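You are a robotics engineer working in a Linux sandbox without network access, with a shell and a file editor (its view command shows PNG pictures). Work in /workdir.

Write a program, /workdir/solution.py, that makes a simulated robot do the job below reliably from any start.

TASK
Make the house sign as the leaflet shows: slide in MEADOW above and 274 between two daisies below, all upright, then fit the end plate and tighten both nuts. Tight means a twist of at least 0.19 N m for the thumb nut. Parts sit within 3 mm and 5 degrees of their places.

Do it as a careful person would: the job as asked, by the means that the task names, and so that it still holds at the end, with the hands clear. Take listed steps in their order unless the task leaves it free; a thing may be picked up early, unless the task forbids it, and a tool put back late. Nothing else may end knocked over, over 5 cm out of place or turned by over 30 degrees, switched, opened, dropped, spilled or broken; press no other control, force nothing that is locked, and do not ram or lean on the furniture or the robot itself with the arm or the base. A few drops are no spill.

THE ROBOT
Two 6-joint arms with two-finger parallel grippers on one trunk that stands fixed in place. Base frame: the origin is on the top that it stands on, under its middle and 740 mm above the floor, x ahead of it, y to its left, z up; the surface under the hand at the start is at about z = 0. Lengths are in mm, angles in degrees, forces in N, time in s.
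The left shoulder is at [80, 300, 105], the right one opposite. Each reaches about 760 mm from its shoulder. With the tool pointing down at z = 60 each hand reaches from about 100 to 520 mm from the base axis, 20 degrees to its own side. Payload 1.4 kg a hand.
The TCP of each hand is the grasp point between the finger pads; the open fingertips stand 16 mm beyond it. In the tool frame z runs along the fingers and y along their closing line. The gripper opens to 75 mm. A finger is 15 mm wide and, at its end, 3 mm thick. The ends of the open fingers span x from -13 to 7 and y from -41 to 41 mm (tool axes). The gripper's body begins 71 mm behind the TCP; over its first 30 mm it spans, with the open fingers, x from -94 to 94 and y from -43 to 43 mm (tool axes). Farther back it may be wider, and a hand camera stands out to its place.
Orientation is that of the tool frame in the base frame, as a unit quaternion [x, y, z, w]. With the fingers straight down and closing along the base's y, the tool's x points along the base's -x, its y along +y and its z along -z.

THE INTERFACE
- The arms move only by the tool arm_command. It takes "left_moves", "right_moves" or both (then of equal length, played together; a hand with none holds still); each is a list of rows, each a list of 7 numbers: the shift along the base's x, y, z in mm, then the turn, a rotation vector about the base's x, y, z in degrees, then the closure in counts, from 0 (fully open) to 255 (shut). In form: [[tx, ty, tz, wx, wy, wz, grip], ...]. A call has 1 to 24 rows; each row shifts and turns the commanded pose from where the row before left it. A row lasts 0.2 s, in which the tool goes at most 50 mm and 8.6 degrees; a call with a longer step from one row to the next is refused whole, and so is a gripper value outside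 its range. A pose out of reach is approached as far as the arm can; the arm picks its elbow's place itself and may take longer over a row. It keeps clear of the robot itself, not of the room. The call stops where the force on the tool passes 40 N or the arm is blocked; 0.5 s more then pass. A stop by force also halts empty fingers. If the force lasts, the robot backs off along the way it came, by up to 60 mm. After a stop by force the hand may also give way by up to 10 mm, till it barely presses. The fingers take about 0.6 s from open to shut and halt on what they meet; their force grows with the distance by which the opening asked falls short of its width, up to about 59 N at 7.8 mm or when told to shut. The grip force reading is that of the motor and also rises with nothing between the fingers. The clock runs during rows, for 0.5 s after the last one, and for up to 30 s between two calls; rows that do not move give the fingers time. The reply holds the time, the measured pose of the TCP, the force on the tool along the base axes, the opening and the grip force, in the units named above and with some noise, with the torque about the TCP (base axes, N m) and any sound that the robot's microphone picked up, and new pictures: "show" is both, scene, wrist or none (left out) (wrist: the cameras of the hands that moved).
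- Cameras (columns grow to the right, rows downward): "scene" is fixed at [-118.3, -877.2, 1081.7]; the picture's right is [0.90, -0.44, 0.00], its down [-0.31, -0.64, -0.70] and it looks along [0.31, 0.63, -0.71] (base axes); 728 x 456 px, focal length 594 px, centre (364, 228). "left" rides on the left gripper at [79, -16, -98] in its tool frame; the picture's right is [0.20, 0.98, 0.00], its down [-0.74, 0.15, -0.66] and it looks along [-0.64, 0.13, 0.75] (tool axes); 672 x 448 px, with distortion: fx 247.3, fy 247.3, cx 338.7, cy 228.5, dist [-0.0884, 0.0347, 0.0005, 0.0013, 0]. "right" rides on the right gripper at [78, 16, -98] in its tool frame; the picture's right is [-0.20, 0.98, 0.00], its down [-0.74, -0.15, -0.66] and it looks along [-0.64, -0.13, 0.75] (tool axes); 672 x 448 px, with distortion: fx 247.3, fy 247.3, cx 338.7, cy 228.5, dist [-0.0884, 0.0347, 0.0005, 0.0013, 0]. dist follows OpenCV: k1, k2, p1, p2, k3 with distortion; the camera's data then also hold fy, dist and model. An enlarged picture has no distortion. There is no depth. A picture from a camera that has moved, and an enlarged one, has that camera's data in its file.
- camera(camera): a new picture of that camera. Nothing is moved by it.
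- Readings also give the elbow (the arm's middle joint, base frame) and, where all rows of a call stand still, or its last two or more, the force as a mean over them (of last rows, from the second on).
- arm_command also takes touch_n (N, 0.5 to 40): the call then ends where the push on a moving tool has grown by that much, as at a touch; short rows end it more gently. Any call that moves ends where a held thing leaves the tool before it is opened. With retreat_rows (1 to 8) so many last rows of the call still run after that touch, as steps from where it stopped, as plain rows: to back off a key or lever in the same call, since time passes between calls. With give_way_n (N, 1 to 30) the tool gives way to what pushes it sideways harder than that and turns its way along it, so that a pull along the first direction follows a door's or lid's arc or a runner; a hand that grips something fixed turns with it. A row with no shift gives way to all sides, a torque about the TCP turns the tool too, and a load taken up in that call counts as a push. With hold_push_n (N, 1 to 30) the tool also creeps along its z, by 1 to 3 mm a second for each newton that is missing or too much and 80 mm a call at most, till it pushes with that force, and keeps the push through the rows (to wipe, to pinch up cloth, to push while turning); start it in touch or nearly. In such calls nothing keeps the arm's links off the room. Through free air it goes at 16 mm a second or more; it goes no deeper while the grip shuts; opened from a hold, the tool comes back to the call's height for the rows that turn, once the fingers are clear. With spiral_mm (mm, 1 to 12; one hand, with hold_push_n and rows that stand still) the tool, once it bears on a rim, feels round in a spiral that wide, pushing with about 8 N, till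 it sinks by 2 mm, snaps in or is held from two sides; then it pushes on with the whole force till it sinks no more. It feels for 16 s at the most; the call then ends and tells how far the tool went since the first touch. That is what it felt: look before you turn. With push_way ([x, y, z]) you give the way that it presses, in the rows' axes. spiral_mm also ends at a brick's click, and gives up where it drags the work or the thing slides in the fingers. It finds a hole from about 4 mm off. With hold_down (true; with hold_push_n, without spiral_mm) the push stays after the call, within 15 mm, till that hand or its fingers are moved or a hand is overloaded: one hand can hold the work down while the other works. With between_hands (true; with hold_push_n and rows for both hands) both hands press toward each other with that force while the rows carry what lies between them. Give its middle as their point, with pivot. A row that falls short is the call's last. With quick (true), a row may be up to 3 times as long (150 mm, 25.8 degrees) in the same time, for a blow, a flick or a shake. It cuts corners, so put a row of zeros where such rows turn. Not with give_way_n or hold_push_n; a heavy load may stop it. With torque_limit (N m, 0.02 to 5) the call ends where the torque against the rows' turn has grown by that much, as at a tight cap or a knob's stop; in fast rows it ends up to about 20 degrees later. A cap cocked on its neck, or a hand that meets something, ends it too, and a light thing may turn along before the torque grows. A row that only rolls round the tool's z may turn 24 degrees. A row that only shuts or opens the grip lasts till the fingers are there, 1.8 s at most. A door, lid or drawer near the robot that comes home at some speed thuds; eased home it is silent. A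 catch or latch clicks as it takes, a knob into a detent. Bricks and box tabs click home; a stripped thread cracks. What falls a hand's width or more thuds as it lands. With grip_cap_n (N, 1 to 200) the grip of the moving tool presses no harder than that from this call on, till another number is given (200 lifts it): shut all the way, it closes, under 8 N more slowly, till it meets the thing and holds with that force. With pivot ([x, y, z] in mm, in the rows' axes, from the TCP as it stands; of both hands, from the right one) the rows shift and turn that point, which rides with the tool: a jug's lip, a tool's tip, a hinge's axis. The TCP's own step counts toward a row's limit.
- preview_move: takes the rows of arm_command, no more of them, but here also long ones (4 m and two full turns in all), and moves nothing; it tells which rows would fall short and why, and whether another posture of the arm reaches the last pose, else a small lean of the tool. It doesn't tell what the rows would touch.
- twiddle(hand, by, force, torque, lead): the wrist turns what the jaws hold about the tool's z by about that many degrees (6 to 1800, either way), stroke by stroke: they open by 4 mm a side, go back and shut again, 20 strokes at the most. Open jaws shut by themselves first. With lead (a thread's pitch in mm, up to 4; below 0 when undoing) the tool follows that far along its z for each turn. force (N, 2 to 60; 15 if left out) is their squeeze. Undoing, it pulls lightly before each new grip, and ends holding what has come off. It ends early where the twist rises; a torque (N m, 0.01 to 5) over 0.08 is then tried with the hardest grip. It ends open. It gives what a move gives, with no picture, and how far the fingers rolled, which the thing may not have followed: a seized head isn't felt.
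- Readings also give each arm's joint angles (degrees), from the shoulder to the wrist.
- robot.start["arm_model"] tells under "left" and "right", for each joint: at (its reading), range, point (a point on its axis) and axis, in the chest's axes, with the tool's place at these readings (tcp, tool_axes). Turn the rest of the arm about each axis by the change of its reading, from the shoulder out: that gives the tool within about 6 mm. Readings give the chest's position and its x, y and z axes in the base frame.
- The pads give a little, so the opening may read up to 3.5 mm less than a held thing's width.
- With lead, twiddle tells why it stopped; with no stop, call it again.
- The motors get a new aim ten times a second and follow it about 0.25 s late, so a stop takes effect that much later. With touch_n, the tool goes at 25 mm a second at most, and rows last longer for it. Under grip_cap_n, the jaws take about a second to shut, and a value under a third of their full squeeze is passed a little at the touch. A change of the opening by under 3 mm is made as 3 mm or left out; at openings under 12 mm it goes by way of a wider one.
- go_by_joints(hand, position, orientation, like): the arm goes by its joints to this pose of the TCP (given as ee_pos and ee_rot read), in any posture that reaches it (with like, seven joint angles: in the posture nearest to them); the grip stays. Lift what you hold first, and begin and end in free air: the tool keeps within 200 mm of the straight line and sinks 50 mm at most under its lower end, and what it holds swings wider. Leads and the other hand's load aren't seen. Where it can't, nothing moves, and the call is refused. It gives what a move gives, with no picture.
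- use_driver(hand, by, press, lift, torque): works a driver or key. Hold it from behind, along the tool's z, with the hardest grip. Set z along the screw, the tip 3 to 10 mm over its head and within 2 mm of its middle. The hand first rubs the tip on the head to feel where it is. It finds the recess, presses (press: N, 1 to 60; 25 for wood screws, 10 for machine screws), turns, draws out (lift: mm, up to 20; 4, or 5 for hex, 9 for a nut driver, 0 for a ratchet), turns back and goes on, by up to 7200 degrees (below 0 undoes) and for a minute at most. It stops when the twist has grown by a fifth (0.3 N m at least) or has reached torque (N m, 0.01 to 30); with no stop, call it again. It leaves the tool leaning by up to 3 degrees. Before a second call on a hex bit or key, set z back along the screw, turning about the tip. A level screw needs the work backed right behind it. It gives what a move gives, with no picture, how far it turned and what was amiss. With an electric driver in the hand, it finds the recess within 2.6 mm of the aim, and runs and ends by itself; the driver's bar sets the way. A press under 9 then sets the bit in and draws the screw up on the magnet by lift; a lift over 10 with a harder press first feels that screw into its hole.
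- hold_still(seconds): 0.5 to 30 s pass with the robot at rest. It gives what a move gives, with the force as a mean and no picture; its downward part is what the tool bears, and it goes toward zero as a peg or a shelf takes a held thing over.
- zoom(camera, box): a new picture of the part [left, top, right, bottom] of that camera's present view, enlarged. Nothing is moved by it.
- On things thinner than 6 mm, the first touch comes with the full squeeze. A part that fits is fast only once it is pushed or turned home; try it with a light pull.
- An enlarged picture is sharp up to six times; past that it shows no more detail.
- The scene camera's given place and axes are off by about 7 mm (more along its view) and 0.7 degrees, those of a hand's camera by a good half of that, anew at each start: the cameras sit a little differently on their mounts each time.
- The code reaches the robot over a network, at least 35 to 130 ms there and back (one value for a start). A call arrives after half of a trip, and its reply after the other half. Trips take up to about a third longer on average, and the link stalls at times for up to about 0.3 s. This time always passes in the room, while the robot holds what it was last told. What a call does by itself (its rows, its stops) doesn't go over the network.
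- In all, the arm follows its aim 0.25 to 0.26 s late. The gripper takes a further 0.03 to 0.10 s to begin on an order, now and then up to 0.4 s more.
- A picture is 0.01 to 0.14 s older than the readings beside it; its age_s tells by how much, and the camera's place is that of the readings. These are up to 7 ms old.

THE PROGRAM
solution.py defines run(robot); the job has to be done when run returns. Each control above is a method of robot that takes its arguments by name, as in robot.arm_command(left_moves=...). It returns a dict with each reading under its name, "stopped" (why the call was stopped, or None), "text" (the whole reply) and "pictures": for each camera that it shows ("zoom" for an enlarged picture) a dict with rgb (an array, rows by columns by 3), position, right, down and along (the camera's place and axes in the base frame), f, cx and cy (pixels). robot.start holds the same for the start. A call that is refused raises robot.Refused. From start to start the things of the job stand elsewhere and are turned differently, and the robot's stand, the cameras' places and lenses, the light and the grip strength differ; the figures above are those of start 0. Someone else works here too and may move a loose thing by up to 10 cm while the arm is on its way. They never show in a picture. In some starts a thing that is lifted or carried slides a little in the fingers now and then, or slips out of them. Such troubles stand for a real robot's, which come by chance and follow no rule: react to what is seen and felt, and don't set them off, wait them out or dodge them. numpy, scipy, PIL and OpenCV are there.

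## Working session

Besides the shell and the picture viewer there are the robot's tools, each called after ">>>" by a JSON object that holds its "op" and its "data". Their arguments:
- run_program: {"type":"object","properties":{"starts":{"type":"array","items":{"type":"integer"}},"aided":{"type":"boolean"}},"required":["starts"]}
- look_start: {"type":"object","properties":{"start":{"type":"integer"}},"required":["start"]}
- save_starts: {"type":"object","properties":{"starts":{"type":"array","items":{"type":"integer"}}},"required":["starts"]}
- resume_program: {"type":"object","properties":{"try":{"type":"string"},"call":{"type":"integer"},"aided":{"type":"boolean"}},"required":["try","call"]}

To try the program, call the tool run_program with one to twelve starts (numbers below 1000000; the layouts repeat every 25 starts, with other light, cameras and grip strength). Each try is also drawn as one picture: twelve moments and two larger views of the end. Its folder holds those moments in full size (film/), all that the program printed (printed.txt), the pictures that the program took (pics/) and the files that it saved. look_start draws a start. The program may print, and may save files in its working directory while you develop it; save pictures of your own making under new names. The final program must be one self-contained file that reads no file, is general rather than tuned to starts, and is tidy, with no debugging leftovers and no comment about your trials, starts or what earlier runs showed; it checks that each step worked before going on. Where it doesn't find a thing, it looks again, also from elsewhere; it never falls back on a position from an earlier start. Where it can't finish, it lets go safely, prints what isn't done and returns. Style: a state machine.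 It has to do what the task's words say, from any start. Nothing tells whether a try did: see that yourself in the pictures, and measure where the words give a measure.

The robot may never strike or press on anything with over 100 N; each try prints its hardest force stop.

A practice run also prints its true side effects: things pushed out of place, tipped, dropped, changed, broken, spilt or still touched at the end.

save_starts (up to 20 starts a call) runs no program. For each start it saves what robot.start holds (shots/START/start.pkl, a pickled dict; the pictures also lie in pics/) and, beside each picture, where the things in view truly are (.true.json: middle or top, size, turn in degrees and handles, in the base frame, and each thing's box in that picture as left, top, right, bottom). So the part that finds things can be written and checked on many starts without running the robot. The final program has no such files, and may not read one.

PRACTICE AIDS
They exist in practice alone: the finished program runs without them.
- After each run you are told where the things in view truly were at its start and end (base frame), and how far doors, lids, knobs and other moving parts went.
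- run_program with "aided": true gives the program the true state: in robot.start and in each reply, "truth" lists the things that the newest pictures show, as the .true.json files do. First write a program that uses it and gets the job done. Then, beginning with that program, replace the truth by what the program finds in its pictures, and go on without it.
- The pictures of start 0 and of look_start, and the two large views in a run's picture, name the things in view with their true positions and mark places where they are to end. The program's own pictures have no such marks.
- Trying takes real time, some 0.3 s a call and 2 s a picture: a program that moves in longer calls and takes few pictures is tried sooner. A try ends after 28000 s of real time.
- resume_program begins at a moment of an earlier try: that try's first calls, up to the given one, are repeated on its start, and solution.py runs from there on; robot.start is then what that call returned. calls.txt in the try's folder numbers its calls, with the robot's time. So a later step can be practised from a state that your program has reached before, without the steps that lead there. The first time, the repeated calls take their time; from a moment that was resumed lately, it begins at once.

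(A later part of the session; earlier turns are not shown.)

View /workdir/runs/059_start519/film.png

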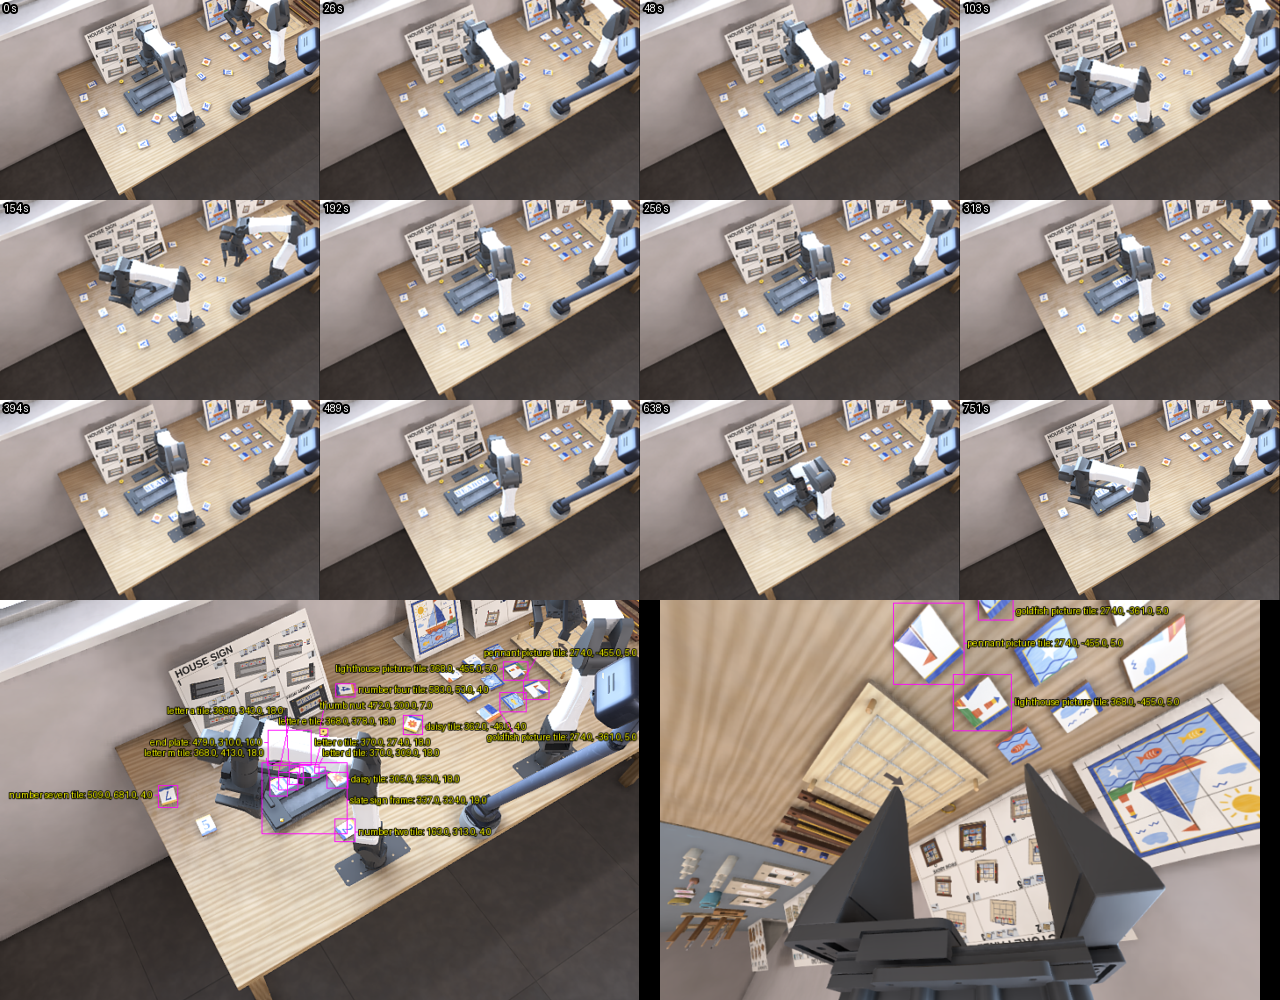

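```bash
cd /workdir
wc -l src/*; cat src/b_arm.py
```

```text
   107 src/a_math.py
   239 src/b_arm.py
   178 src/c_shapes.py
   178 src/d_view.py
   328 src/e_find.py
   394 src/f_world.py
   400 src/g_plan.py
   212 src/h_work.py
   458 src/i_job.py
  2494 total


# ---------------------------------------------------------------- arms

# Joints: azimuth, shoulder, elbow, wrist pitch, wrist yaw, roll.
JOINT_AXES = (2, 1, 1, 1, 0, 2)
JOINT_OFFSETS = ((20, 0, 0), (0, 0, 264), (-60, 0, 245), (0, 0, 74.1), (0, 0, 0))
TCP_OFFSET = np.array([44, 0, 166.2])
JOINT_LOW = np.array([-125, -80, 26, -86, -80, -116.0])
JOINT_HIGH = np.array([125, 112, 172, 86.5, 80, 116.0])
JOINT_MIDDLE = np.array([0, 25, 80, 70, 0, 0.0])
LINK_MASSES = ((1, (0, 0, 132), 1.4), (2, (-55, 0, 125), 1.0), (3, (0, 0, 50), 0.45),
               (4, (0, 0, 10), 0.4), (5, (10, 0, 70), 0.8))
FRICTION = np.array([0.17, 0.35, 0.42, 0.27, 0.2, 0.2])
OPEN, TIP = 75.0, 16.0


class Arm:
    """One arm: its kinematics, what is learnt about its errors, and its moves.

    Joint vectors q are always as the motors read them. `error` holds, for each joint, a zero
    offset, a gain and a flex under gravity, and then small twists of the tool and of the foot.
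    """

    ERROR_MEAN = np.r_[[0] * 6, [0] * 6, 0, 0, 0, 1.0, 0.3, 0.3, [0] * 6, 0, 0, 0, 0, -0.7, 0]
    ERROR_SPREAD = np.r_[0.6, 1.2, 1.5, 2.5, 2, 2.5, 0.4, 1.2, 1, 1.5, 1.5, 0.3, 0.01, 0.3, 0.5, 1, 1, 0.5,
                         1.2, 1.2, 1.2, 0.3, 0.3, 0.3, 12, 3, 2, 0.3, 0.5, 0.01]

    def __init__(self, robot, name):
        self.robot, self.name = robot, name
        model = robot.start["arm_model"][name]
        self.side = 1 if name == "left" else -1
        self.axis_sign = np.sign(model["axis"][0][2])
        self.base = np.round(np.add(robot.start["chest position"], [*model["point"][0][:2], 0]))
        self.error = self.ERROR_MEAN.copy()
        self.mount = nominal_mount(self.side)
        self.drag = np.c_[np.zeros(6), FRICTION, np.zeros((6, 2))]
        self.drag_cov = np.tile(np.diag([0.35, 0.09, 0.08, 0.02]) ** 2, (6, 1, 1))
        self.closure = 0
        self.read(robot.start)
        self.command, self.in_step = self.chain(self.q)[-1], False

    # -- kinematics

    def chain(self, q):
        """Poses of the six links and of the TCP."""
        links = [shift(*self.base) @ turn(2, q[..., 0])]
        for j, offset in enumerate(JOINT_OFFSETS, 1):
            links.append(links[-1] @ shift(*offset) @ turn(JOINT_AXES[j], q[..., j]))
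        return links + [links[-1] @ shift(*TCP_OFFSET)]

    def angles(self, T):
        """Joint angles of the ideal arm for TCP poses; NaN where they are out of reach."""
        wrist = T[..., :3, 3] - T[..., :3, :3] @ TCP_OFFSET - self.base
        azimuth = np.degrees(np.arctan2(wrist[..., 1], wrist[..., 0]))
        local = turn(2, -azimuth) @ T
        yaw = -np.degrees(np.arcsin(np.clip(local[..., 1, 2], -1, 1)))
        pitch = np.arctan2(local[..., 0, 2], local[..., 2, 2])
        out = length(wrist[..., :2]) - JOINT_OFFSETS[0][0] - JOINT_OFFSETS[3][2] * np.sin(pitch)
        up = wrist[..., 2] - JOINT_OFFSETS[3][2] * np.cos(pitch)
        upper, fore = length(np.array(JOINT_OFFSETS[1:3]))
        cosine = (out ** 2 + up ** 2 - upper ** 2 - fore ** 2) / (2 * upper * fore)
        bend = np.arccos(np.where(np.abs(cosine) <= 1, cosine, np.nan))
        shoulder = np.degrees(np.arctan2(out, up) - np.arctan2(fore * np.sin(bend), upper + fore * cosine))
        elbow = np.degrees(bend + np.arctan2(-JOINT_OFFSETS[2][0], JOINT_OFFSETS[2][2]))
        pitch = np.degrees(pitch)
        roll = yaw_of(turn(0, -yaw) @ turn(1, -pitch) @ local)
        return np.stack([azimuth, shoulder, elbow, wrap(pitch - shoulder - elbow), yaw, roll], -1)

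    def gravity(self, q):
        """Torque of gravity on each joint, N m."""
        links, torque = self.chain(q), np.zeros(np.shape(q))
        for link, centre, mass in LINK_MASSES:
            point = links[link][..., :3, :3] @ centre + links[link][..., :3, 3]
            for j in range(1, link + 1):
                axis, lever = links[j][..., :3, JOINT_AXES[j]], point - links[j][..., :3, 3]
                torque[..., j] += (axis[..., 1] * lever[..., 0] - axis[..., 0] * lever[..., 1]) * mass * 9.81e-3
        return torque

    def error_terms(self, q):
        return np.stack([np.ones(np.shape(q)), np.radians(q - JOINT_MIDDLE), self.gravity(q)], -2)

    def deviation(self, q):
        return (self.error_terms(q) * self.error[:18].reshape(3, 6)).sum(-2)

    def footing(self):
        return shift(*self.base) @ twist(self.error[24:]) @ shift(*-self.base)

    def links(self, q):
        """True poses of the six links and of the TCP."""
        footing = self.footing()
        return [footing @ link for link in self.chain(q + self.deviation(q))]

    def tool(self, q=None):
        """True pose of the TCP."""
        q = self.q if q is None else q
        return self.footing() @ self.chain(q + self.deviation(q))[-1] @ twist(self.error[18:24])

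    def solve(self, T):
        """Joint readings at which the TCP truly has the pose T; NaN beyond the joints' limits."""
        ideal = self.angles(inv(self.footing()) @ T @ inv(twist(self.error[18:24])))
        q = ideal - self.deviation(ideal - self.deviation(ideal))
        return np.where(((q >= JOINT_LOW) & (q <= JOINT_HIGH)).all(-1, keepdims=True), q, np.nan)

    # -- readings

    def read(self, reply):
        """Take the joint angles from a reply, refined by the finer reading of the TCP's place."""
        r, s = reply[self.name + "_joint angles"], self.axis_sign
        q = np.array([s * r[0], r[1], r[3], r[4], s * (r[5] - 90), s * r[6]])
        places = self.chain(q + np.r_[np.zeros((1, 6)), 0.01 * np.eye(6)])[-1][:, :3, 3]
        J = (places[1:] - places[0]).T / 0.01
        self.q = q + J.T @ np.linalg.solve(J @ J.T + 3 * np.eye(3), reply[self.name + "_ee_pos"] - places[0])
        self.gap = reply[self.name + "_finger_gap"]
        self.reply = reply

    # -- joint friction: how far the command has to lead a joint

    def drag_terms(self, q, heading):
        torque = self.gravity(q)
        return np.stack([np.ones(np.shape(q)), heading, torque, heading * np.abs(torque)], -1)

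    def lead(self, q, heading):
        return (self.drag_terms(q, heading) * self.drag).sum(-1)

    def learn_drag(self, before, heading):
        """Kalman update from a free move that began at `before` and ended along `heading`."""
        travel = self.q - before
        terms, lag = self.drag_terms(self.q, heading), self.angles(self.command) - self.q
        self.drag_cov[:, 0, 0] += 0.025 ** 2 + (0.0012 * length(travel)) ** 2
        self.drag_cov[:, 1, 1] += 0.008 ** 2
        for j in np.flatnonzero(np.abs(heading) == 1):
            surprise = lag[j] - terms[j] @ self.drag[j]
            if travel[j] * heading[j] > 0.04 or surprise * heading[j] > 0:
                spread = self.drag_cov[j] @ terms[j]
                gain = spread / (terms[j] @ spread + 0.14 ** 2)
                self.drag[j] += gain * np.clip(surprise, -0.6, 0.6)
                self.drag_cov[j] -= np.outer(gain, spread)

    # -- moves

    def rows(self, aims, quick):
        """Rows that lead the commanded pose through joint aims, and the pose each one ends in."""
        rows, ends, T = [], [], self.command
        for a, b in zip([self.angles(T), *aims], aims):
            step = untwist(inv(self.chain(a)[-1]) @ self.chain(b)[-1])
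            count = int(max(length(step[:3]) / 46, length(step[3:]) / 8.1) / (3 if quick else 1)) + 1
            for goal in self.chain(np.linspace(a, b, count + 1)[1:])[-1]:
                move = np.round(goal[:3, 3] - T[:3, 3], 1)
                spin = np.round(Rotation.from_matrix(goal[:3, :3] @ T[:3, :3].T).as_rotvec(degrees=True), 1)
                T = pose(Rotation.from_rotvec(spin, degrees=True).as_matrix() @ T[:3, :3], T[:3, 3] + move)
                rows.append([*move.tolist(), *spin.tolist(), self.closure])
                ends.append(T)
        return rows, ends

    def call(self, rows, **options):
        self.read(self.robot.arm_command(**{self.name + "_moves": rows}, **options))
        why = self.reply["stopped"] or ("a move fell short" if "short" in self.reply["text"] else None)
        if why:
            self.lose_step()
            raise (Resisted if "torque grew" in why else Blocked)(f"the {self.name} arm stopped: {why}")

    def lose_step(self):
        """The commanded pose is no longer known exactly."""
        self.command, self.in_step = self.chain(self.q + self.lead(self.q, np.zeros(6)))[-1], False

    def regain_step(self):
        """In free air, set the commanded pose anew where it is; close to its body the robot may refuse that."""
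        if self.in_step:
            return
        position = np.round(self.command[:3, 3], 1)
        orientation = np.round(Rotation.from_matrix(self.command[:3, :3]).as_quat(), 4)
        with contextlib.suppress(self.robot.Refused):
            self.read(self.robot.go_by_joints(hand=self.name, position=position.tolist(), orientation=orientation.tolist()))
            self.command, self.in_step = pose(Rotation.from_quat(orientation).as_matrix(), position), True

    def follow(self, path, free=True, **options):
        """Move through joint readings, leading each joint by its friction."""
        before = self.q
        steps = np.diff([before, *path], axis=0)
        headings = np.clip(steps * len(path) / 0.15, -1, 1)
        aims = np.clip(path + self.lead(path, headings), JOINT_LOW - 1, JOINT_HIGH + 1)
        rows, ends = self.rows(aims, options.get("quick"))
        for first in range(0, len(rows), 24):
            self.call(rows[first:first + 24], **options)
            self.command = ends[first:first + 24][-1]
        if free and self.in_step:
            self.learn_drag(before, headings[-1] * (np.abs(headings[len(path) // 2:].mean(0)) == 1))

    def sweep(self, postures):
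        """Joint-space path through postures, slowing toward its end."""
        path = [self.q]
        for goal in postures:
            trial = self.chain(np.linspace(path[-1], goal, 21))[-1]
            turns = Rotation.from_matrix(np.swapaxes(trial[:-1, :3, :3], 1, 2) @ trial[1:, :3, :3]).magnitude()
            pace = max(length(np.diff(trial[:, :3, 3], axis=0)).max() / 40, np.degrees(turns.max()) / 7.3)
            path += list(np.linspace(path[-1], goal, int(20 * pace) + 2)[1:])
        return np.array(path[1:-1] + [path[-1] + share * (path[-2] - path[-1]) for share in (0.4, 0.12, 0)])

    def straight(self, goal, pace=12.0):
        """Joint readings along a straight line of the TCP, at most `pace` mm a row."""
        start = self.tool()
        way = untwist(inv(start) @ goal)
        count = max(int(max(length(way[:3]) / pace, length(way[3:]) / 5)) + 1, 3)
        path = self.solve(np.array([start @ twist(way * share) for share in np.arange(1, count + 1) / count]))
        if np.isnan(path[-1]).any():
            raise Blocked(f"a pose is beyond the {self.name} arm's reach")
        return path[~np.isnan(path[:, 0])]

    def miss(self, goal):
        """How far the TCP is from a pose: shift along the base's axes and angle."""
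        T = self.tool()
        return T[:3, 3] - goal[:3, 3], length(untwist(inv(goal) @ T)[3:])

    def settle(self, goal, within=0.7, tries=5):
        """Go straight to a pose in free air, correcting until the readings agree."""
        for _ in range(tries):
            offset, angle = self.miss(goal)
            if length(offset) < within and angle < 0.5 * within:
                break
            self.follow(self.straight(goal))

    def want_gap(self, gap):
        """The fingers go to this opening with the next rows."""
        self.closure = int(round(np.clip(255 * (1 - gap / OPEN), 0, 255)))

    def set_gap(self, gap, **options):
        self.want_gap(gap)
        self.call([[0, 0, 0, 0, 0, 0, self.closure]], **options)


def nominal_mount(side):
    """Pose of a hand camera (x right, y down, z along the view) in its tool frame."""
    return shift(78.7, -16.4 * side, -97.8) @ turn(2, 90 - 11.7 * side) @ turn(0, -41.03)


def upright(yaw, lean=0.0):
    """Tool pointing down, its camera toward -x at yaw 0, the fingers leaning away from the camera."""
    return turn(2, yaw) @ turn(1, 180 - np.asarray(lean))
```

```bash
cd /workdir; cat src/g_plan.py
```

```text
# ---------------------------------------------------------------- planning

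TRAVEL, CRUISE = 54.0, 74.0
LEANS = (-30, -15, 0, 15, 30, 41)
SLICK_LEANS = (38, 48)  # between these, a fingertip bears on its smooth edge; a firm press tilts it further
REGRASP, MOST_HAZARD = 3.0, 22.0
PAD, NO_LOAD = np.array([0, 0, 12.0]), np.zeros((0, 3))
NUT_GAP, NUT_TIPS, ARC_STEP = 39.0, RAIL_TOP + PLATE_THICK + 4, 7.5
TIPPED = shift(z=NUT_RADIUS - 1) @ turn(1, 78) @ shift(z=-7)
HAND_BULK = np.vstack([grid((-94, -55, -15, 14), (-43, 0, 43), (-71,)), grid((-94, -44, 6), (-43, 43), (-110,)),
                       grid((55, 97), (-32, 32), (-80, -118)), grid((-84, -4), (-40, 40), (-165, -195, -225))])

LINK_BULK = {2: grid((-28,), (-33, 33), (100, 170, 245)), 3: np.vstack([grid((-36, 36), (-36, 36), (0, 74)), (-88, 0, 76)])}

# The robot keeps balls (middle, radius) on a moving arm out of capsules (two ends, radius) around the rest of it.
FINGER_BALLS = np.array([(-2, 0, 8, 2), (2, 8, -30, 1), (-31, 3, -25, 6), (-81, 14, -62, 9), (-7, 12, -62, 11)])
PALM_BALLS = np.array([(-79, 23, -75, 13), (-39, 6, -86, 29), (-5, 33, -75, 2)])
CAMERA_BALLS = np.array([(89, -17, -113, 6), (86, -28, -109, 1), (37, -12, -108, 2), (-46, 0, -142, 24)])
LINK_BALLS = {2: np.array([(-60, 0, 130, 29)]), 3: np.array([(-59, 0, 76, 31), (21, 0, 53, 25), (-7, 0, 10, 44)])}
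MAST = ((-11, 0, 6, 5, 0, 26, 58), (-5, 0, 33, -1, 0, 81, 41), (3, 0, 84, -117, 0, 426, 27))
FOOT = ((-1, 92, -62, -1, -92, -62, 32), (21, 84, -61, 21, -84, -61, 31))
LIMBS = {0: (15, 23, -4, 15, -23, -4, 43), 1: (9, 0, -5, -16, 0, 262, 46), 2: (-55, 0, 0, -60, 0, 260, 60),
         6: (-20, 0, -200, 0, 0, -60, 130)}


def hand_points(gap):
    racks = grid((-92,), np.linspace(-1, 1, 5) * (gap / 2 + 22), (-49,))
    return np.vstack([finger_hull(1, gap), finger_hull(-1, gap), racks, HAND_BULK])


def clearance(arm, links, others, gap):
    """Least distance between an arm and the rest of the robot, from the poses of both arms' links."""
    half = np.vstack([FINGER_BALLS + (0, gap / 2, 0, 0), PALM_BALLS])
    groups = {6: np.vstack([half, half * (1, -1, 1, 1), CAMERA_BALLS * (1, arm.side, 1, 1)]), **LINK_BALLS}
    middles = np.concatenate([apply(links[k], balls[:, :3]) for k, balls in groups.items()], -2)
    radii = np.concatenate([balls[:, 3] for balls in groups.values()])

    def distance(T, capsule, count=None):
        start, end = np.split(apply(T, np.reshape(capsule[:6], (2, 3))), 2, -2)
        offsets, axis = middles[..., :count, :] - start, end - start
        along = np.clip(offsets @ np.swapaxes(axis, -1, -2) / length(axis)[..., None] ** 2, 0, 1)
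        return (length(offsets - along * axis) - radii[:count]).min(-1) - capsule[6]
    feet = [shift(*np.reshape(chain[0], (-1, 4, 4))[0, :3, 3]) for chain in (links, others)]
    return np.min([distance(np.eye(4), capsule) for capsule in MAST]
                  + [distance(T, capsule) for T in feet for capsule in FOOT]
                  + [distance(others[k], capsule) for k, capsule in LIMBS.items()]
                  + [distance(links[k], LIMBS[k], len(groups[6])) for k in (0, 1)], 0)


def hover(T):
    """The pose raised so that it can be carried over all the parts."""
    return shift(z=max(TRAVEL - T[2, 3], 28)) @ T


def cheapest(plans):
    """Of plans that begin with their effort, the rest of the easiest one."""
    effort, *rest = min(plans, key=lambda plan: plan[0])
    if not np.isfinite(effort):
        raise Setback("a thing lies out of reach")
    return rest


class Step:
    """One part of the job: where it is laid in the frame, and where it ends."""

    def __init__(self, label, laid, final=None, last=False):
        self.label, self.laid, self.final, self.last = label, laid, laid if final is None else final, last

    def __str__(self):
        return {"plate": "the end plate", "nut": "a thumb nut"}.get(self.label, f"the {self.label} tile")

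    def on_track(self, T):
        """Whether a pose in the frame lies on the way from where the thing is laid to where it ends."""
        nearest = np.clip(T[:3, 3], *np.sort([self.laid[:3, 3], self.final[:3, 3]], 0))
        turned = wrap(yaw_of(T), SYMMETRY.get(self.label, 360))
        return (np.abs(T[:3, 3] - nearest) < (9, 5, 6)).all() and abs(turned) < 8 and tilt_of(T) < 9


def leaflet_steps():
    steps = []
    for y, row in ((CHANNEL_Y, "MEADOW"), (-CHANNEL_Y, ("daisy", "2", "7", "4", "daisy"))):
        for k, label in enumerate(row):
            final = shift(WIDTHS[label] * (k + 0.5) - CHANNEL_END, y, FLOOR)
            steps.append(Step(label, shift(CHANNEL_END + 4.7 + WIDTHS[label] / 2, y, FLOOR), final, k == len(row) - 1))
    steps.append(Step("plate", shift(STUD_X, 0, RAIL_TOP)))
    return steps + [Step("nut", shift(STUD_X, y, STUD_TOP), shift(STUD_X, y, RAIL_TOP + PLATE_THICK))
                    for y in (STUD_Y, -STUD_Y)]


class Grip:
    """A way for one arm to hold a thing: `hold` is the tool's pose in the thing's frame.

    The steepest lean is for reaching far; it takes the thing by its near end."""

    def __init__(self, arm, label, side, lean):
        self.arm, self.label, self.lean, self.steep, self.tries = arm, label, lean, lean > 30, 0
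        across = side % 180 == 90
        sizes = {"nut": (2 * NUT_RADIUS, 0), "plate": (14, 50)}.get(label) or (WIDTHS[label], TILE_LENGTH)
        self.width, extent = sizes if across or label == "nut" else sizes[::-1]
        self.gap = min(self.width + 16, OPEN)
        off_centre = self.steep * max(extent / 2 - 13, 0)
        self.hold = turn(2, side) @ shift(-off_centre) @ upright(0, lean) @ shift(*-PAD)
        self.level = {"nut": 4.5, "plate": PLATE_THICK + 2.5}.get(label, 2.0)
        self.hold[2, 3] += self.level - self.tips()
        self.fits_frame = (across or label == "nut") and -15 <= lean <= 30
        self.cost = 0.6 * (lean / 30) ** 2 + 0.5 * (lean < -15)

    def tips(self):
        """Height of the fingertips over the thing's underside."""
        return apply(self.hold, finger_hull(1, self.width))[:, 2].min()

    def holds(self):
        """Whether the shut fingers stand as far apart as the thing is wide."""
        return -5 < self.arm.gap - self.width < 2


class Pusher(Grip):
    """The shut fingers behind a tile: `hold` is the tool's pose from the foot of the tile's rear edge."""

    def __init__(self, arm, side, lean):
        super().__init__(arm, "M", side, lean)
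        self.width = self.gap = 0
        sections = np.vstack([finger_hull(1, 0), finger_hull(-1, 0)]).reshape(2, -1, 4, 3)
        ends = apply(self.hold, np.linspace(sections[:, 0], sections[:, 1], 17).reshape(-1, 3))
        low = ends[ends[:, 2] < TILE_THICK - 1]
        front = low[low[:, 0] < low[:, 0].min() + 0.5].mean(0)
        self.hold = shift(-front[0], -front[1], 1) @ self.hold
        overhang = front[0] - ends[ends[:, 2] < TILE_THICK + 7, 0].min()
        self.fits_frame = overhang < 6
        self.cost += 0.2 * overhang + 0.6 * (side % 180 != 90)


def grips(arms, label):
    sides = {"nut": range(0, 360, 30), "plate": (90, 270)}.get(label, range(0, 360, 90))
    return [Grip(arm, label, side, lean) for arm in arms for side in sides for lean in LEANS]


class Planner:
    """Chooses grips, places to put a thing down for a new grip, views, and ways through the air."""

    def __init__(self, world):
        self.world, self.shunned, self.parks = world, [], {}

    def hazard(self, arm, q, gap, load=NO_LOAD):
        """How badly the arm crowds the room and the robot itself, both as the motors read it and as it truly is."""
        other = next(other for other in self.world.arms if other is not arm)
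        links, park, room = arm.links(q), self.parks.get(other, other.q), self.world.room
        free = np.minimum(clearance(arm, arm.chain(q), other.chain(park), gap),
                          clearance(arm, links, other.links(park), gap) + 10)
        cost = (np.clip(12 - free, 0, None) / 3) ** 2
        if room:
            hand = apply(links[-1], np.vstack([hand_points(gap), load]))
            limbs = [apply(links[k], bulk) for k, bulk in LINK_BULK.items()]
            cost += 0.3 * room.intrusion(hand) + (room.collision(np.concatenate([hand, *limbs], -2)) / 18) ** 2
        return cost

    def effort(self, arm, tools, gap, lift=TRAVEL, caution=1):
        """How awkward it is to work at tool poses and `lift` mm over them; infinite out of reach."""
        q = arm.solve(np.stack([tools, shift(z=lift) @ tools]))
        slack = np.minimum(q - JOINT_LOW, JOINT_HIGH - q).min(0)
        cost = 2 * (np.clip(1 - slack / (10, 10, 12, 4, 10, 12), 0, None) ** 2).sum(-1) + 0.3 * (q[0, ..., 5] / 116) ** 2
        folded, stretched = np.clip(-10 - q[..., 1].min(0), 0, None), np.clip(42 - q[..., 2].min(0), 0, None)
        cost = np.array(cost + 0.05 * folded + (stretched / 6) ** 2)
        reached = ~np.isnan(cost)
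        if reached.any():
            hazard = self.hazard(arm, q[:, reached], gap).max(0)
            cost[reached] += np.where(hazard < MOST_HAZARD, caution * hazard, np.inf)
        for who, T in self.shunned:
            alike = (apart(tools, T) < 45) & (np.abs(tools - T)[..., :3, :3].max((-1, -2)) < 0.2)
            cost += 4 * alike * (who is arm)
        return np.where(np.isnan(cost), np.inf, cost)

    def crowding(self, tools, gap, mark):
        """How deep the hand would reach into the other things, with a margin that grows away from the fingertips."""
        hand, depth = hand_points(gap), np.zeros(np.shape(tools)[:-2])
        hand = hand[apply(tools, hand)[..., 2].reshape(-1, len(hand)).min(0) < STUD_TOP]
        margins = (4 + 0.2 * (TIP - hand[:, 2]))[:, None, None] * (1, 1, 0)
        for other in self.world.marks:
            near = inside(other, tools, 130)
            if other is not mark and near.any():
                local, boxes = apply(inv(other.pose) @ tools[near], hand)[..., None, :], SHAPES[other.label].boxes
                within = np.minimum(local - boxes[:, 0] + 99 * Z, boxes[:, 1] - local) + margins
                depth[near] += within.min(-1).max((-1, -2), initial=0)
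        return depth

    # -- taking and laying

    def spots(self, label, own):
        """Poses on the bare table where a thing can be put down with room for the fingers."""
        half, others = SHAPES[label].half, (mark for mark in self.world.marks if mark is not own)
        leeway = distance_to(np.any([~self.world.room.bare, *(footprint(m.pose, SHAPES[m.label].half) for m in others)], 0))
        spine = grid((0,), np.linspace(-1, 1, 5) * (half[1] - half[0]), (0,))
        places, kept = shift(*grid(np.arange(100, 700, 25), np.arange(-700, 701, 25)).T), []
        for yaw in np.arange(0, SYMMETRY.get(label, 360), 30):
            free = (leeway[cells(apply(places @ turn(2, yaw), spine))] > 1.4 * half[0] + 24).all(1)
            while free.any():
                kept.append(places[free.argmax()] @ turn(2, yaw))
                free &= apart(places, kept[-1]) > 60
        return np.reshape(kept, (-1, 4, 4))

    def at_frame(self, grip, places):
        """Effort of working with a grip at poses in the frame.

        Over a nut the hand should be upright, with its camera on the frame's side."""
        tools = places @ grip.hold
        cost = self.effort(grip.arm, self.world.frame.pose @ tools, min(grip.gap, grip.width + 12), TRAVEL - FLOOR) + grip.cost
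        if grip.label == "nut":
            cost += (length((tools @ shift(-60))[..., :2, 3] - (100, 0)) / 80) ** 2 + abs(grip.lean) / 4
        return cost if grip.fits_frame else cost + np.inf

    def laying(self, step, grip):
        """Effort of laying the thing in the frame with a grip, and the best pose for it there."""
        turns = {"nut": np.arange(0, 360, 30), "plate": (0, 180)}.get(step.label, (0,))
        places = step.laid @ turn(2, np.array(turns))
        cost = self.at_frame(grip, places)
        return cost.min(), places[cost.argmin()]

    def relays(self, step, choices, direct, own):
        """Places for a new grip, the effort that remains from each, and that which remains with each grip."""
        spots = self.spots(step.label, own)
        table = self.taking(choices, spots, own) + [[2 * grip.steep] for grip in choices]
        onward = direct
        for _ in range(3):
            rest = REGRASP + (table + onward[:, None]).min(0)
            onward = np.minimum(direct, (table + rest).min(1, initial=np.inf))
        return spots, rest, onward

    def taking(self, choices, places, own, lift=TRAVEL):
        """Effort of taking a thing at places with each of some grips; `own` is its mark."""
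        return np.array([self.effort(grip.arm, places @ grip.hold, grip.gap, lift) + grip.cost
                         + 0.8 * self.crowding(places @ grip.hold, grip.gap, own) for grip in choices])

    def choose_grip(self, step, mark):
        """The best grip on a thing where it lies, and the whole effort of the step with it."""
        choices = grips(self.world.arms, step.label)
        for grip in choices:
            grip.gap -= 6 * isinstance(mark, Perch)
        taking = self.taking(choices, mark.pose, mark, hover(mark.pose)[2, 3] - mark.pose[2, 3])
        onward = np.array([self.laying(step, grip)[0] for grip in choices])
        if (taking + onward).min() > taking.min() + onward.min() + REGRASP:
            onward = self.relays(step, choices, onward, mark)[2]
        return choices[(taking + onward).argmin()], (taking + onward).min()

    def choose_place(self, step, grip):
        """Where to take a held thing: (True, pose in the frame) or (False, pose on the table)."""
        choices = grips(self.world.arms, step.label)
        direct = np.array([self.laying(step, choice)[0] for choice in choices])
        cost, place = self.laying(step, grip)
        if cost < direct.min() + REGRASP:
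            return True, place
        spots, rest, _ = self.relays(step, choices, direct, None)
        here = self.taking([grip], spots, None)[0] + apart(spots, grip.arm.tool()) / 600
        total = here + np.minimum(rest, 1000)
        if not np.isfinite(min(cost, total.min(initial=np.inf))):
            raise Setback(f"there is no place to take {step} to")
        return (True, place) if cost <= total.min(initial=np.inf) else (False, spots[total.argmin()])

    def touching(self, mark, arm, gap):
        """The least effort of setting a fingertip on a thing's top and the grip for it, by a random search that narrows."""
        shape, hand, chance = SHAPES[mark.label], hand_points(gap), np.random.default_rng(0)
        draws = chance.uniform(-1, 1, (16000, 5))
        for spread in 0.3 * 0.8 ** np.arange(14):
            headings, leans, rolls = (draws[:, :3] * (180, 25, 120) + (0, 35, 0)).T
            spots, slants = draws[:, 3:] * (shape.half - 8), upright(headings, leans) @ turn(2, rolls)
            tops = np.max([high[2] * (np.abs(spots) < high[:2] + 3).all(1) for _, high in shape.boxes], 0)
            holds = shift(*spots.T, tops) @ slants @ shift(-2, np.sign(slants[:, 2, 1]) * (gap / 2 + 1), -TIP)
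            headroom = apply(mark.pose @ holds, hand[hand[:, 2] < -30])[..., 2].min(1)
            cost = self.effort(arm, mark.pose @ holds, gap, 10, 4) + self.crowding(mark.pose @ holds, gap, mark) + leans / 30
            cost += length(spots - (12 - shape.half.min()) * turn(2, headings)[:, :2, 0]) / 15 + gap / 40
            cost += np.where(headroom > 0, np.clip(22 - headroom, 0, None) / 3, np.inf)
            sideways = np.degrees(np.arctan(np.abs(slants[:, 2, 1] / slants[:, 2, 2])))
            cost += 2 * np.clip(np.minimum(leans - SLICK_LEANS[0], SLICK_LEANS[1] - sideways), 0, 6)
            steps = np.linspace(0, spread, 25)[:, None, None] * chance.normal(size=(25, 20, 5))
            draws = np.clip(draws[cost.argsort()[:20]] + steps, -1, 1).reshape(-1, 5)
        grip = Grip(arm, mark.label, 0, 0)
        grip.hold, grip.gap = holds[cost.argmin()], gap
        note("touch", arm.name, gap, cost.min(), *(v[cost.argmin()] for v in (wrap(headings + yaw_of(mark.pose)), leans, rolls, spots, headroom)))
        return cost.min(), grip

    def choose_drag(self, mark):
        """For a thing too far off or too cramped to grip well: a fingertip on its top, and a pull that frees it.

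        A pull is a list of shifts: it comes down through the air, goes across the fingers and curves to their back."""
        arms, shape, choices = self.world.arms, SHAPES[mark.label], grips(self.world.arms, mark.label)
        taking = self.taking(choices, mark.pose, mark).min()
        if taking < 5:
            return None
        cost, grip = min((self.touching(mark, arm, gap) for arm in arms for gap in (14, OPEN)), key=lambda plan: plan[0])
        if not cost < taking:
            return None
        tool, (bearings, spans) = mark.pose @ grip.hold, grid(range(-105, 106, 7), range(40, 221, 20)).T
        back, ways = turn(2, np.degrees(np.arctan2(-tool[1, 2], -tool[0, 2]))), turn(2, bearings)[:, :3, 0]
        leads = apply(back, 40 * ways + TRAVEL * Z)
        descent = sum(self.effort(grip.arm, shift(*share * leads.T) @ tool, grip.gap, 0, 4) for share in (0.3, 0.6, 1))
        pulls = apply(back, np.linspace(0, 1, 31)[:, None, None] ** (2, 1, 1) * spans[:, None] * ways)
        curves_and_chords = np.concatenate([pulls[4::4], np.linspace(0, pulls[-1], 9)[1:]])
        trails = shift(*np.moveaxis(curves_and_chords, -1, 0)) @ mark.pose
        dragging = self.effort(grip.arm, trails @ grip.hold, grip.gap, 10, 8)
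        dragging_on = dragging[-1] + apart(trails[-1], shift(*grip.arm.base)) / 60
        cost = np.minimum(self.taking(choices, trails[-1], mark).min(0), dragging_on)
        cost += spans / 120 + (bearings / 100) ** 2 + dragging.max(0)
        cost += self.crowding(shift(z=-8) @ trails @ grip.hold, grip.gap, mark).max(0)
        cost += 3 * self.world.room.intrusion(apply(trails, shape.hull(8))).max(0)
        for other in self.world.marks:
            met = inside(other, trails, length(shape.half)) & (other is not mark)
            cost += 6 * (met.mean(0) + met[-1])
        if not np.isfinite(cost.min() + descent.min()):
            return None
        return grip, np.vstack([leads[(descent + (bearings / 200) ** 2).argmin()], pulls[:, cost.argmin()]])

    def tipping(self, T):
        """A steep grip on a nut, and a tool pose that leans so far back that the nut then stands on its rim."""
        places, plans = (self.spots("nut", None)[:, None] @ turn(2, np.arange(0, 360, 30))).reshape(-1, 4, 4) @ TIPPED, []
        for arm in self.world.arms:
            choices = [Grip(arm, "nut", side, LEANS[-1]) for side in range(0, 360, 30)]
            taking, leaving = self.taking(choices, T, None), self.taking(choices[:1], places, None)[0] + apart(places, T) / 200
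            plans.append((taking.min() + leaving.min(), choices[taking.argmin()], places[leaving.argmin()] @ choices[0].hold))
        return cheapest(plans)

    def toppling(self, T):
        """An arm, and the poses of its shut fingers before and after they push over a nut that stands on its rim."""
        yaws, leans = grid(range(0, 360, 30), (0, 15, 30)).T
        tools = T @ shift([[-20], [14]], 0, NUT_HEIGHT + 4) @ upright(yaws, leans) @ shift(-2, 0, -TIP)
        extra = self.crowding(tools, 0, None).max(0) + leans / 15
        return cheapest((cost, arm, *pair) for arm in self.world.arms
                        for cost, *pair in zip(self.effort(arm, tools, 0).max(0) + extra, *tools))

    # -- working on a thing in the frame

    def handler(self, label, *places):
        """The grip for looking at a thing at poses in the frame, and for pushing or turning it there."""
        arms, foot = self.world.arms, self.world.frame.pose @ shift(*places[0][:2, 3])
        arcs = {arm: len(self.arc(arm, foot)) if label == "nut" else 99 for arm in arms}
        pushers = (Pusher(arm, side, lean) for arm in arms for side in range(0, 360, 30) for lean in (-15, 0, 15, 30))

        def cost(grip):
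            change = np.abs(grip.arm.solve(self.world.frame.pose @ places[0] @ grip.hold) - grip.arm.q).max()
            return self.at_frame(grip, np.array(places)).max() + np.nan_to_num(change) / 150 + 120 / (arcs[grip.arm] + 1)
        return min((grip for grip in (pushers if label in WIDTHS else grips(arms, label)) if grip.fits_frame), key=cost)

    def arc(self, arm, foot):
        """A long clockwise run of tool poses with the fingers around the nut on a stud; they lean if that gains room."""
        choices = [Grip(arm, "nut", 0, lean) for lean in (0, 15, 30, -15)]
        holds = np.array([shift(z=NUT_TIPS - grip.level) @ grip.hold for grip in choices])
        tools = shift(*foot[:3, 3]) @ turn(2, -np.arange(0, 720, ARC_STEP)) @ holds[:, None]
        cost = self.effort(arm, tools, NUT_GAP, 0) + self.world.room.intrusion(apply(tools, hand_points(NUT_GAP)))
        runs = [(row, list(run)) for row, free in enumerate(cost < cost.min() + 2)
                for good, run in itertools.groupby(range(len(free)), key=free.item) if good]
        row, run = max(runs, key=lambda entry: min(len(entry[1]), 14) + len(entry[1]) / 50 - 2 * entry[0], default=(0, []))
        return tools[row, run]

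    # -- searching and travelling

    def vantages(self, near):
        """Arms, tool poses and the places they look at: a given place from several sides, then all the table."""
        room, places = self.world.room, grid(np.arange(60, 850, 140), np.arange(-840, 841, 140))
        places = places[(distance_to(room.table) < 30)[cells(places)] & (room.afar[cells(places)] < 150)]
        places = sorted(places, key=lambda place: length(place - near))
        yaws, leans, distances = grid(range(0, 360, 30), (0, 20, 40), (110, 220)).T
        used = collections.defaultdict(float)
        for place in [near] * 2 + places[:6] + [near] + places[6:] + places:
            tools = shift(*place) @ upright(yaws, leans) @ shift(18, 0, -distances)
            efforts = np.array([self.effort(arm, tools, OPEN, 0) for arm in self.world.arms])
            costs = np.where(efforts < 3.5, efforts + leans / 40 + distances / 25 + used[tuple(place)], np.inf)
            which, best = np.unravel_index(costs.argmin(), costs.shape)
            used[tuple(place)] += 3 * (np.abs(wrap(yaws - yaws[best])) < 80)
            if np.isfinite(costs.min()):
                yield self.world.arms[which], tools[best], place

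    def routes(self, arm, ends):
        """Postures to pass between two others: none, drawn in toward the arm's foot, swung aside, or raised."""
        tools, outward = arm.tool(ends), turn(2, ends[:, 0])[:, :3, 0]
        radii = ((tools[:, :3, 3] - arm.base) * outward).sum(1)
        yield []
        for radius in (360, 280, 200):
            yield arm.solve(shift(*(outward * (radius - radii)[:, None]).T) @ tools)
        for swung in (ends + (swing, 0, 0, 0, 0, 0) for swing in (-15, 15, -30, 30)):
            yield from (swung[:1], swung[1:], swung)
        yield arm.solve(shift(z=120) @ tools)

    def way(self, arm, goal, gap, load):
        """A path to a posture that arches over the parts, and keeps the arm and its load away from tall things."""
        points, ends = np.vstack([hand_points(gap), load]), np.array([arm.q, goal])
        tools, best = arm.tool(ends)[:, None], (np.inf, None, None)
        for route in self.routes(arm, ends):
            path = arm.sweep([q for q in route if not np.isnan(q).any()] + [goal])
            trace = arm.tool(path)
            low = (apply(tools, points)[..., 2].min(-1) + 0.6 * apart(trace, tools)).min(0, initial=CRUISE)
            raised = arm.solve(shift(z=np.clip(low - apply(trace, points)[..., 2].min(1), 0, None)) @ trace)
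            path = np.where(np.isnan(raised), path, raised)
            risk = self.hazard(arm, path, gap, load)
            risk += np.clip(np.minimum(low, TRAVEL) - 6 - apply(arm.tool(path), points)[..., 2].min(1), 0, None)
            best = min(best, (risk.sum() + 0.08 * len(path), risk.max(), path), key=lambda entry: entry[0])
            if risk.sum() < 0.5:
                break
        if best[1] > self.hazard(arm, ends, gap, load).max() + 20:
            raise Blocked(f"the {arm.name} arm has no free way")
        return best[2]
```

```bash
cd /workdir; cat src/h_work.py
```

```text
# ---------------------------------------------------------------- moves and measurements that the states share

LOOKOUT = np.array([0, 5, 78, 86, 0, 0.0])
HAND_BOXES = ([0, 0, 360, 240], [312, 0, 672, 240])
LOOSE, HELD, LAID = range(3)


def lookout(arm, azimuth, roll=0):
    """A high posture; its azimuth and roll count away from the other arm."""
    return LOOKOUT + arm.side * np.array([azimuth, 0, 0, 0, 0, roll])


class Worker:
    """The robot at one step of the job, whose thing lies LOOSE, is HELD, or has been LAID in the frame.

    `seen` is the frame's pose as the working arm last saw it, and `rest` the laid thing's pose in the frame."""

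    def __init__(self, robot):
        self.robot, self.world = robot, World(robot)
        self.planner = Planner(self.world)
        self.steps, self.done, self.stage = leaflet_steps(), [], LOOSE
        self.grip = self.aim = self.seen = self.rest = None
        self.misses = 0

    @property
    def step(self):
        return self.steps[0]

    @property
    def arm(self):
        return self.grip.arm

    def load(self, arm, margin=0):
        """Corners of what an arm holds, in its tool frame."""
        holds = self.stage == HELD and arm is self.arm
        return apply(inv(self.grip.hold), SHAPES[self.grip.label].hull(margin)) if holds else NO_LOAD

    def lose(self, T):
        """The step's thing has to be sought, first around a pose."""
        self.stage, self.world.last_seen[self.step.label] = LOOSE, T

    def under_lips(self, T):
        """How far the front corners of the step's thing at a pose reach under the lips; far below 0 where they can't."""
        local = inv(self.world.frame.pose) @ T
        hull = apply(local, SHAPES[self.step.label].hull())
        front = hull[hull[:, 0].argsort()[:4]]
        in_line = apart(local, shift(0, self.step.laid[1, 3])) < 160 and abs(local[1, 3] - self.step.laid[1, 3]) < 8
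        may_enter = self.step.label in WIDTHS and in_line and front[:, 2].max() <= LIP_TOP + 2
        return CHANNEL_END - front[:, 0] - 1000 * (not may_enter)

    # -- moving

    def go(self, arm, posture, gap=None):
        """Through the air to a posture; fingers that are to narrow do so first, those that are to open last."""
        arm.regain_step()
        gap = arm.gap if gap is None else gap
        if np.abs(posture - arm.q).max() > 1.5:
            if gap < arm.gap - 3:
                arm.want_gap(gap)
            arm.follow(self.planner.way(arm, posture, min(gap, arm.gap), self.load(arm)))
            arm.regain_step()
        if abs(gap - arm.gap) > 4 and not len(self.load(arm)):
            arm.set_gap(gap)

    def travel(self, arm, tool, gap=None):
        """Park the other arm and take this one to a pose in free air."""
        self.aim = None
        for other in self.world.arms:
            if other is not arm:
                self.go(other, self.planner.parks[other])
        self.aim, posture = (arm, tool), arm.solve(tool)
        if np.isnan(posture).any():
            raise Blocked(f"a pose is beyond the {arm.name} arm's reach")
        self.go(arm, posture, gap)

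    def rise(self, arm):
        """Up, until the fingertips and their load are clear of all the parts; a stretched arm draws in as it goes."""
        shares = np.linspace(0, 1, 6)[1:, None]
        for worthwhile in (3, 10):
            lift = TRAVEL - apply(arm.tool(), np.vstack([hand_points(arm.gap), self.load(arm)]))[:, 2].min()
            inward = -np.clip((50 - arm.q[2]) / 30, 0, 0.5) * turn(2, arm.q[0])[:3, 0]
            path = arm.solve(shift(*(lift * shares * (Z + shares * inward)).T) @ arm.tool())
            if lift > worthwhile and not np.isnan(path).all():
                arm.follow(path[~np.isnan(path[:, 0])], free=False)

    def lower(self, tool, pace):
        """Straight down to a pose, unless something is in the way; the height that is left."""
        arm = self.arm
        for height in np.arange(0, max(arm.miss(tool)[0][2] - 4, 1), 18)[::-1]:
            arm.follow(arm.straight(shift(z=height) @ tool, pace), free=False)
            if arm.miss(tool)[0][2] > height + 5:
                break
        note("lowered", *arm.miss(tool), arm.reply[arm.name + "_wrist_force"])
        return arm.miss(tool)[0][2]

    def pinch(self):
        self.arm.set_gap(0)
        note("gap", self.arm.gap, self.grip.width)
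        if not self.grip.holds():
            raise Setback(f"the fingers missed {self.step}")

    def take_hold(self, tool):
        """Lower the open fingers to a pose around the thing, and shut them."""
        self.arm.settle(shift(z=16) @ tool, within=1.6)
        if self.lower(tool, pace=6) > 2.5 and self.lower(shift(z=-1.5) @ tool, pace=3) > 6.5:
            raise Blocked("the fingers met something on the way down")
        self.pinch()
        self.stage = HELD

    def release(self, stage, by=9):
        self.arm.set_gap(self.grip.width + by)
        self.stage = stage
        self.rise(self.arm)

    def thread_on(self, place):
        """Lower the held thing from a pose on the studs' tips until it has slid onto them, feeling round if it catches."""
        arm, tool = self.arm, place @ self.grip.hold
        arm.settle(shift(z=3) @ tool, within=0.6)
        note("over", *arm.miss(shift(z=3) @ tool))
        for radius in (0, 2, 3.5):
            if radius:
                angles = np.radians(np.linspace(0, 720, 23))
                reach, sway = radius * np.sin(angles / 4) ** 0.3, 8 if self.grip.label == "nut" else 1.2
                path = arm.solve(place @ shift(reach * np.cos(angles), reach * np.sin(angles), -4)
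                                 @ turn(2, sway * np.sin(1.5 * angles)) @ self.grip.hold)
                arm.follow(np.vstack([arm.q, path[~np.isnan(path[:, 0])]]), free=False)
            if self.lower(shift(z=-8) @ tool, pace=2) < 5:
                return
        raise Setback(f"{self.step} does not go onto the studs")

    # -- looking

    def clear_air(self, arm, posture):
        return not self.world.room or self.planner.hazard(arm, posture, OPEN) < 3.5

    def scan(self, arm, bearings):
        """Whole and enlarged views from lookouts at some azimuths and rolls, as far as the air is clear."""
        wide, close = [], []
        for posture in (lookout(arm, *bearing) for bearing in bearings):
            if not self.clear_air(arm, posture):
                break
            self.go(arm, posture, OPEN)
            views = [self.world.look(arm, part).without([apply(arm.tool(), self.load(arm, 5))]) for part in (None, *HAND_BOXES)]
            wide, close = wide + views[:1], close + views[1:]
        self.go(arm, self.planner.parks[arm])
        return wide, close

    def close_up(self, T, margin):
        """An enlarged view of the step's thing at a pose, or at several."""
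        return self.world.close_up(self.arm, apply(T, SHAPES[self.step.label].hull(margin)).reshape(-1, 3))

    def measure_hold(self):
        """Find how the thing now sits in the fingers; the view of it and of what lies below, or None."""
        grip, arm = self.grip, self.arm
        view = self.close_up(arm.tool() @ inv(grip.hold), 30 if grip.label == "nut" else 15)
        fit = fit_held(view, grip.label, grip.hold, arm.mount)
        note("hold", view, [fit], fit and untwist(grip.hold @ arm.mount @ fit.in_camera))
        if fit:
            grip.hold = inv(arm.mount @ fit.in_camera)
            grip.fits_frame &= -0.5 < grip.tips() < grip.level + 4.5 and abs(tilt_of(grip.hold) - 180 + abs(grip.lean)) < 12
            return view

    def measure_frame(self, T):
        """Look at the frame's open end, leaving out the step's thing at the pose T and the nuts that are on."""
        world, frame = self.world, self.world.frame
        view = world.close_up(self.arm, apply(frame.pose, corners(box(40, 170, -90, 90, 0, 45))))
        others = [frame.pose @ step.final for step in self.done if step.label == "nut"]
        view = view.without([apply(place, SHAPES[self.step.label].hull(3)) for place in [T, *others]])
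        fit = fit_slab(view, frame.label, inv(view.camera) @ frame.pose, STEADY, thorough=True)
        note("frame", view, [fit], fit and untwist(inv(frame.pose @ shift(131)) @ fit.pose @ shift(131)))
        if not fit or not frame.matches(fit.pose, 8):
            world.miss(frame)
        if not fit:
            raise Blocked("the frame is not seen where it was")
        self.seen = fit.pose
        world.record(fit, 8)
        world.calibrate(1)

    def line_up(self):
        """Measure the held thing and the frame below it from one pose; the view of the thing."""
        view = self.measure_hold()
        self.grip.tries += 1
        if not view or not self.grip.fits_frame:
            self.grip.fits_frame = False
            raise (Setback if view else Blocked)(f"{self.step} does not sit well in the hand")
        self.measure_frame(self.arm.tool() @ inv(self.grip.hold))
        return view

    def inspect(self, spread, *work):
        """Measure how the thing lies in the frame, with a hand that can also get to the poses `work`."""
        label = self.step.label
        self.grip = self.planner.handler(label, levelled(self.rest), *work)
        self.travel(self.arm, hover(self.world.frame.pose @ levelled(self.rest)) @ self.grip.hold, self.grip.gap)
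        self.measure_frame(self.world.frame.pose @ self.rest)
        view = self.close_up(self.seen @ np.array([self.rest, self.step.laid]), 15)
        if spread is IN_CHANNEL:
            lips = (corners(box(-106, 106, a - 1, b + 1, LIP_TOP - 3.5, LIP_TOP)) for a, b in LIPS)
            view = view.without(apply(self.seen, lip) for lip in lips)
            fit = fit_in_channel(view, label, self.seen @ self.rest)
        else:
            spreads = (spread, LYING_FLAT) if spread is ON_STUDS else (spread,)
            fits = filter(None, (fit_known(view, label, self.seen @ self.rest, each) for each in spreads))
            fit = max(fits, key=lambda fit: fit.share, default=None)
        note("inspect", view, [fit], fit and untwist(inv(self.seen) @ fit.pose), self.arm.name, self.grip.lean)
        if not fit:
            self.misses += 1
            if self.misses % 2 == 0:
                self.lose(self.seen @ self.rest)
            raise Blocked(f"{self.step} is not seen in the frame")
        self.rest, self.misses = inv(self.seen) @ fit.pose, 0
```

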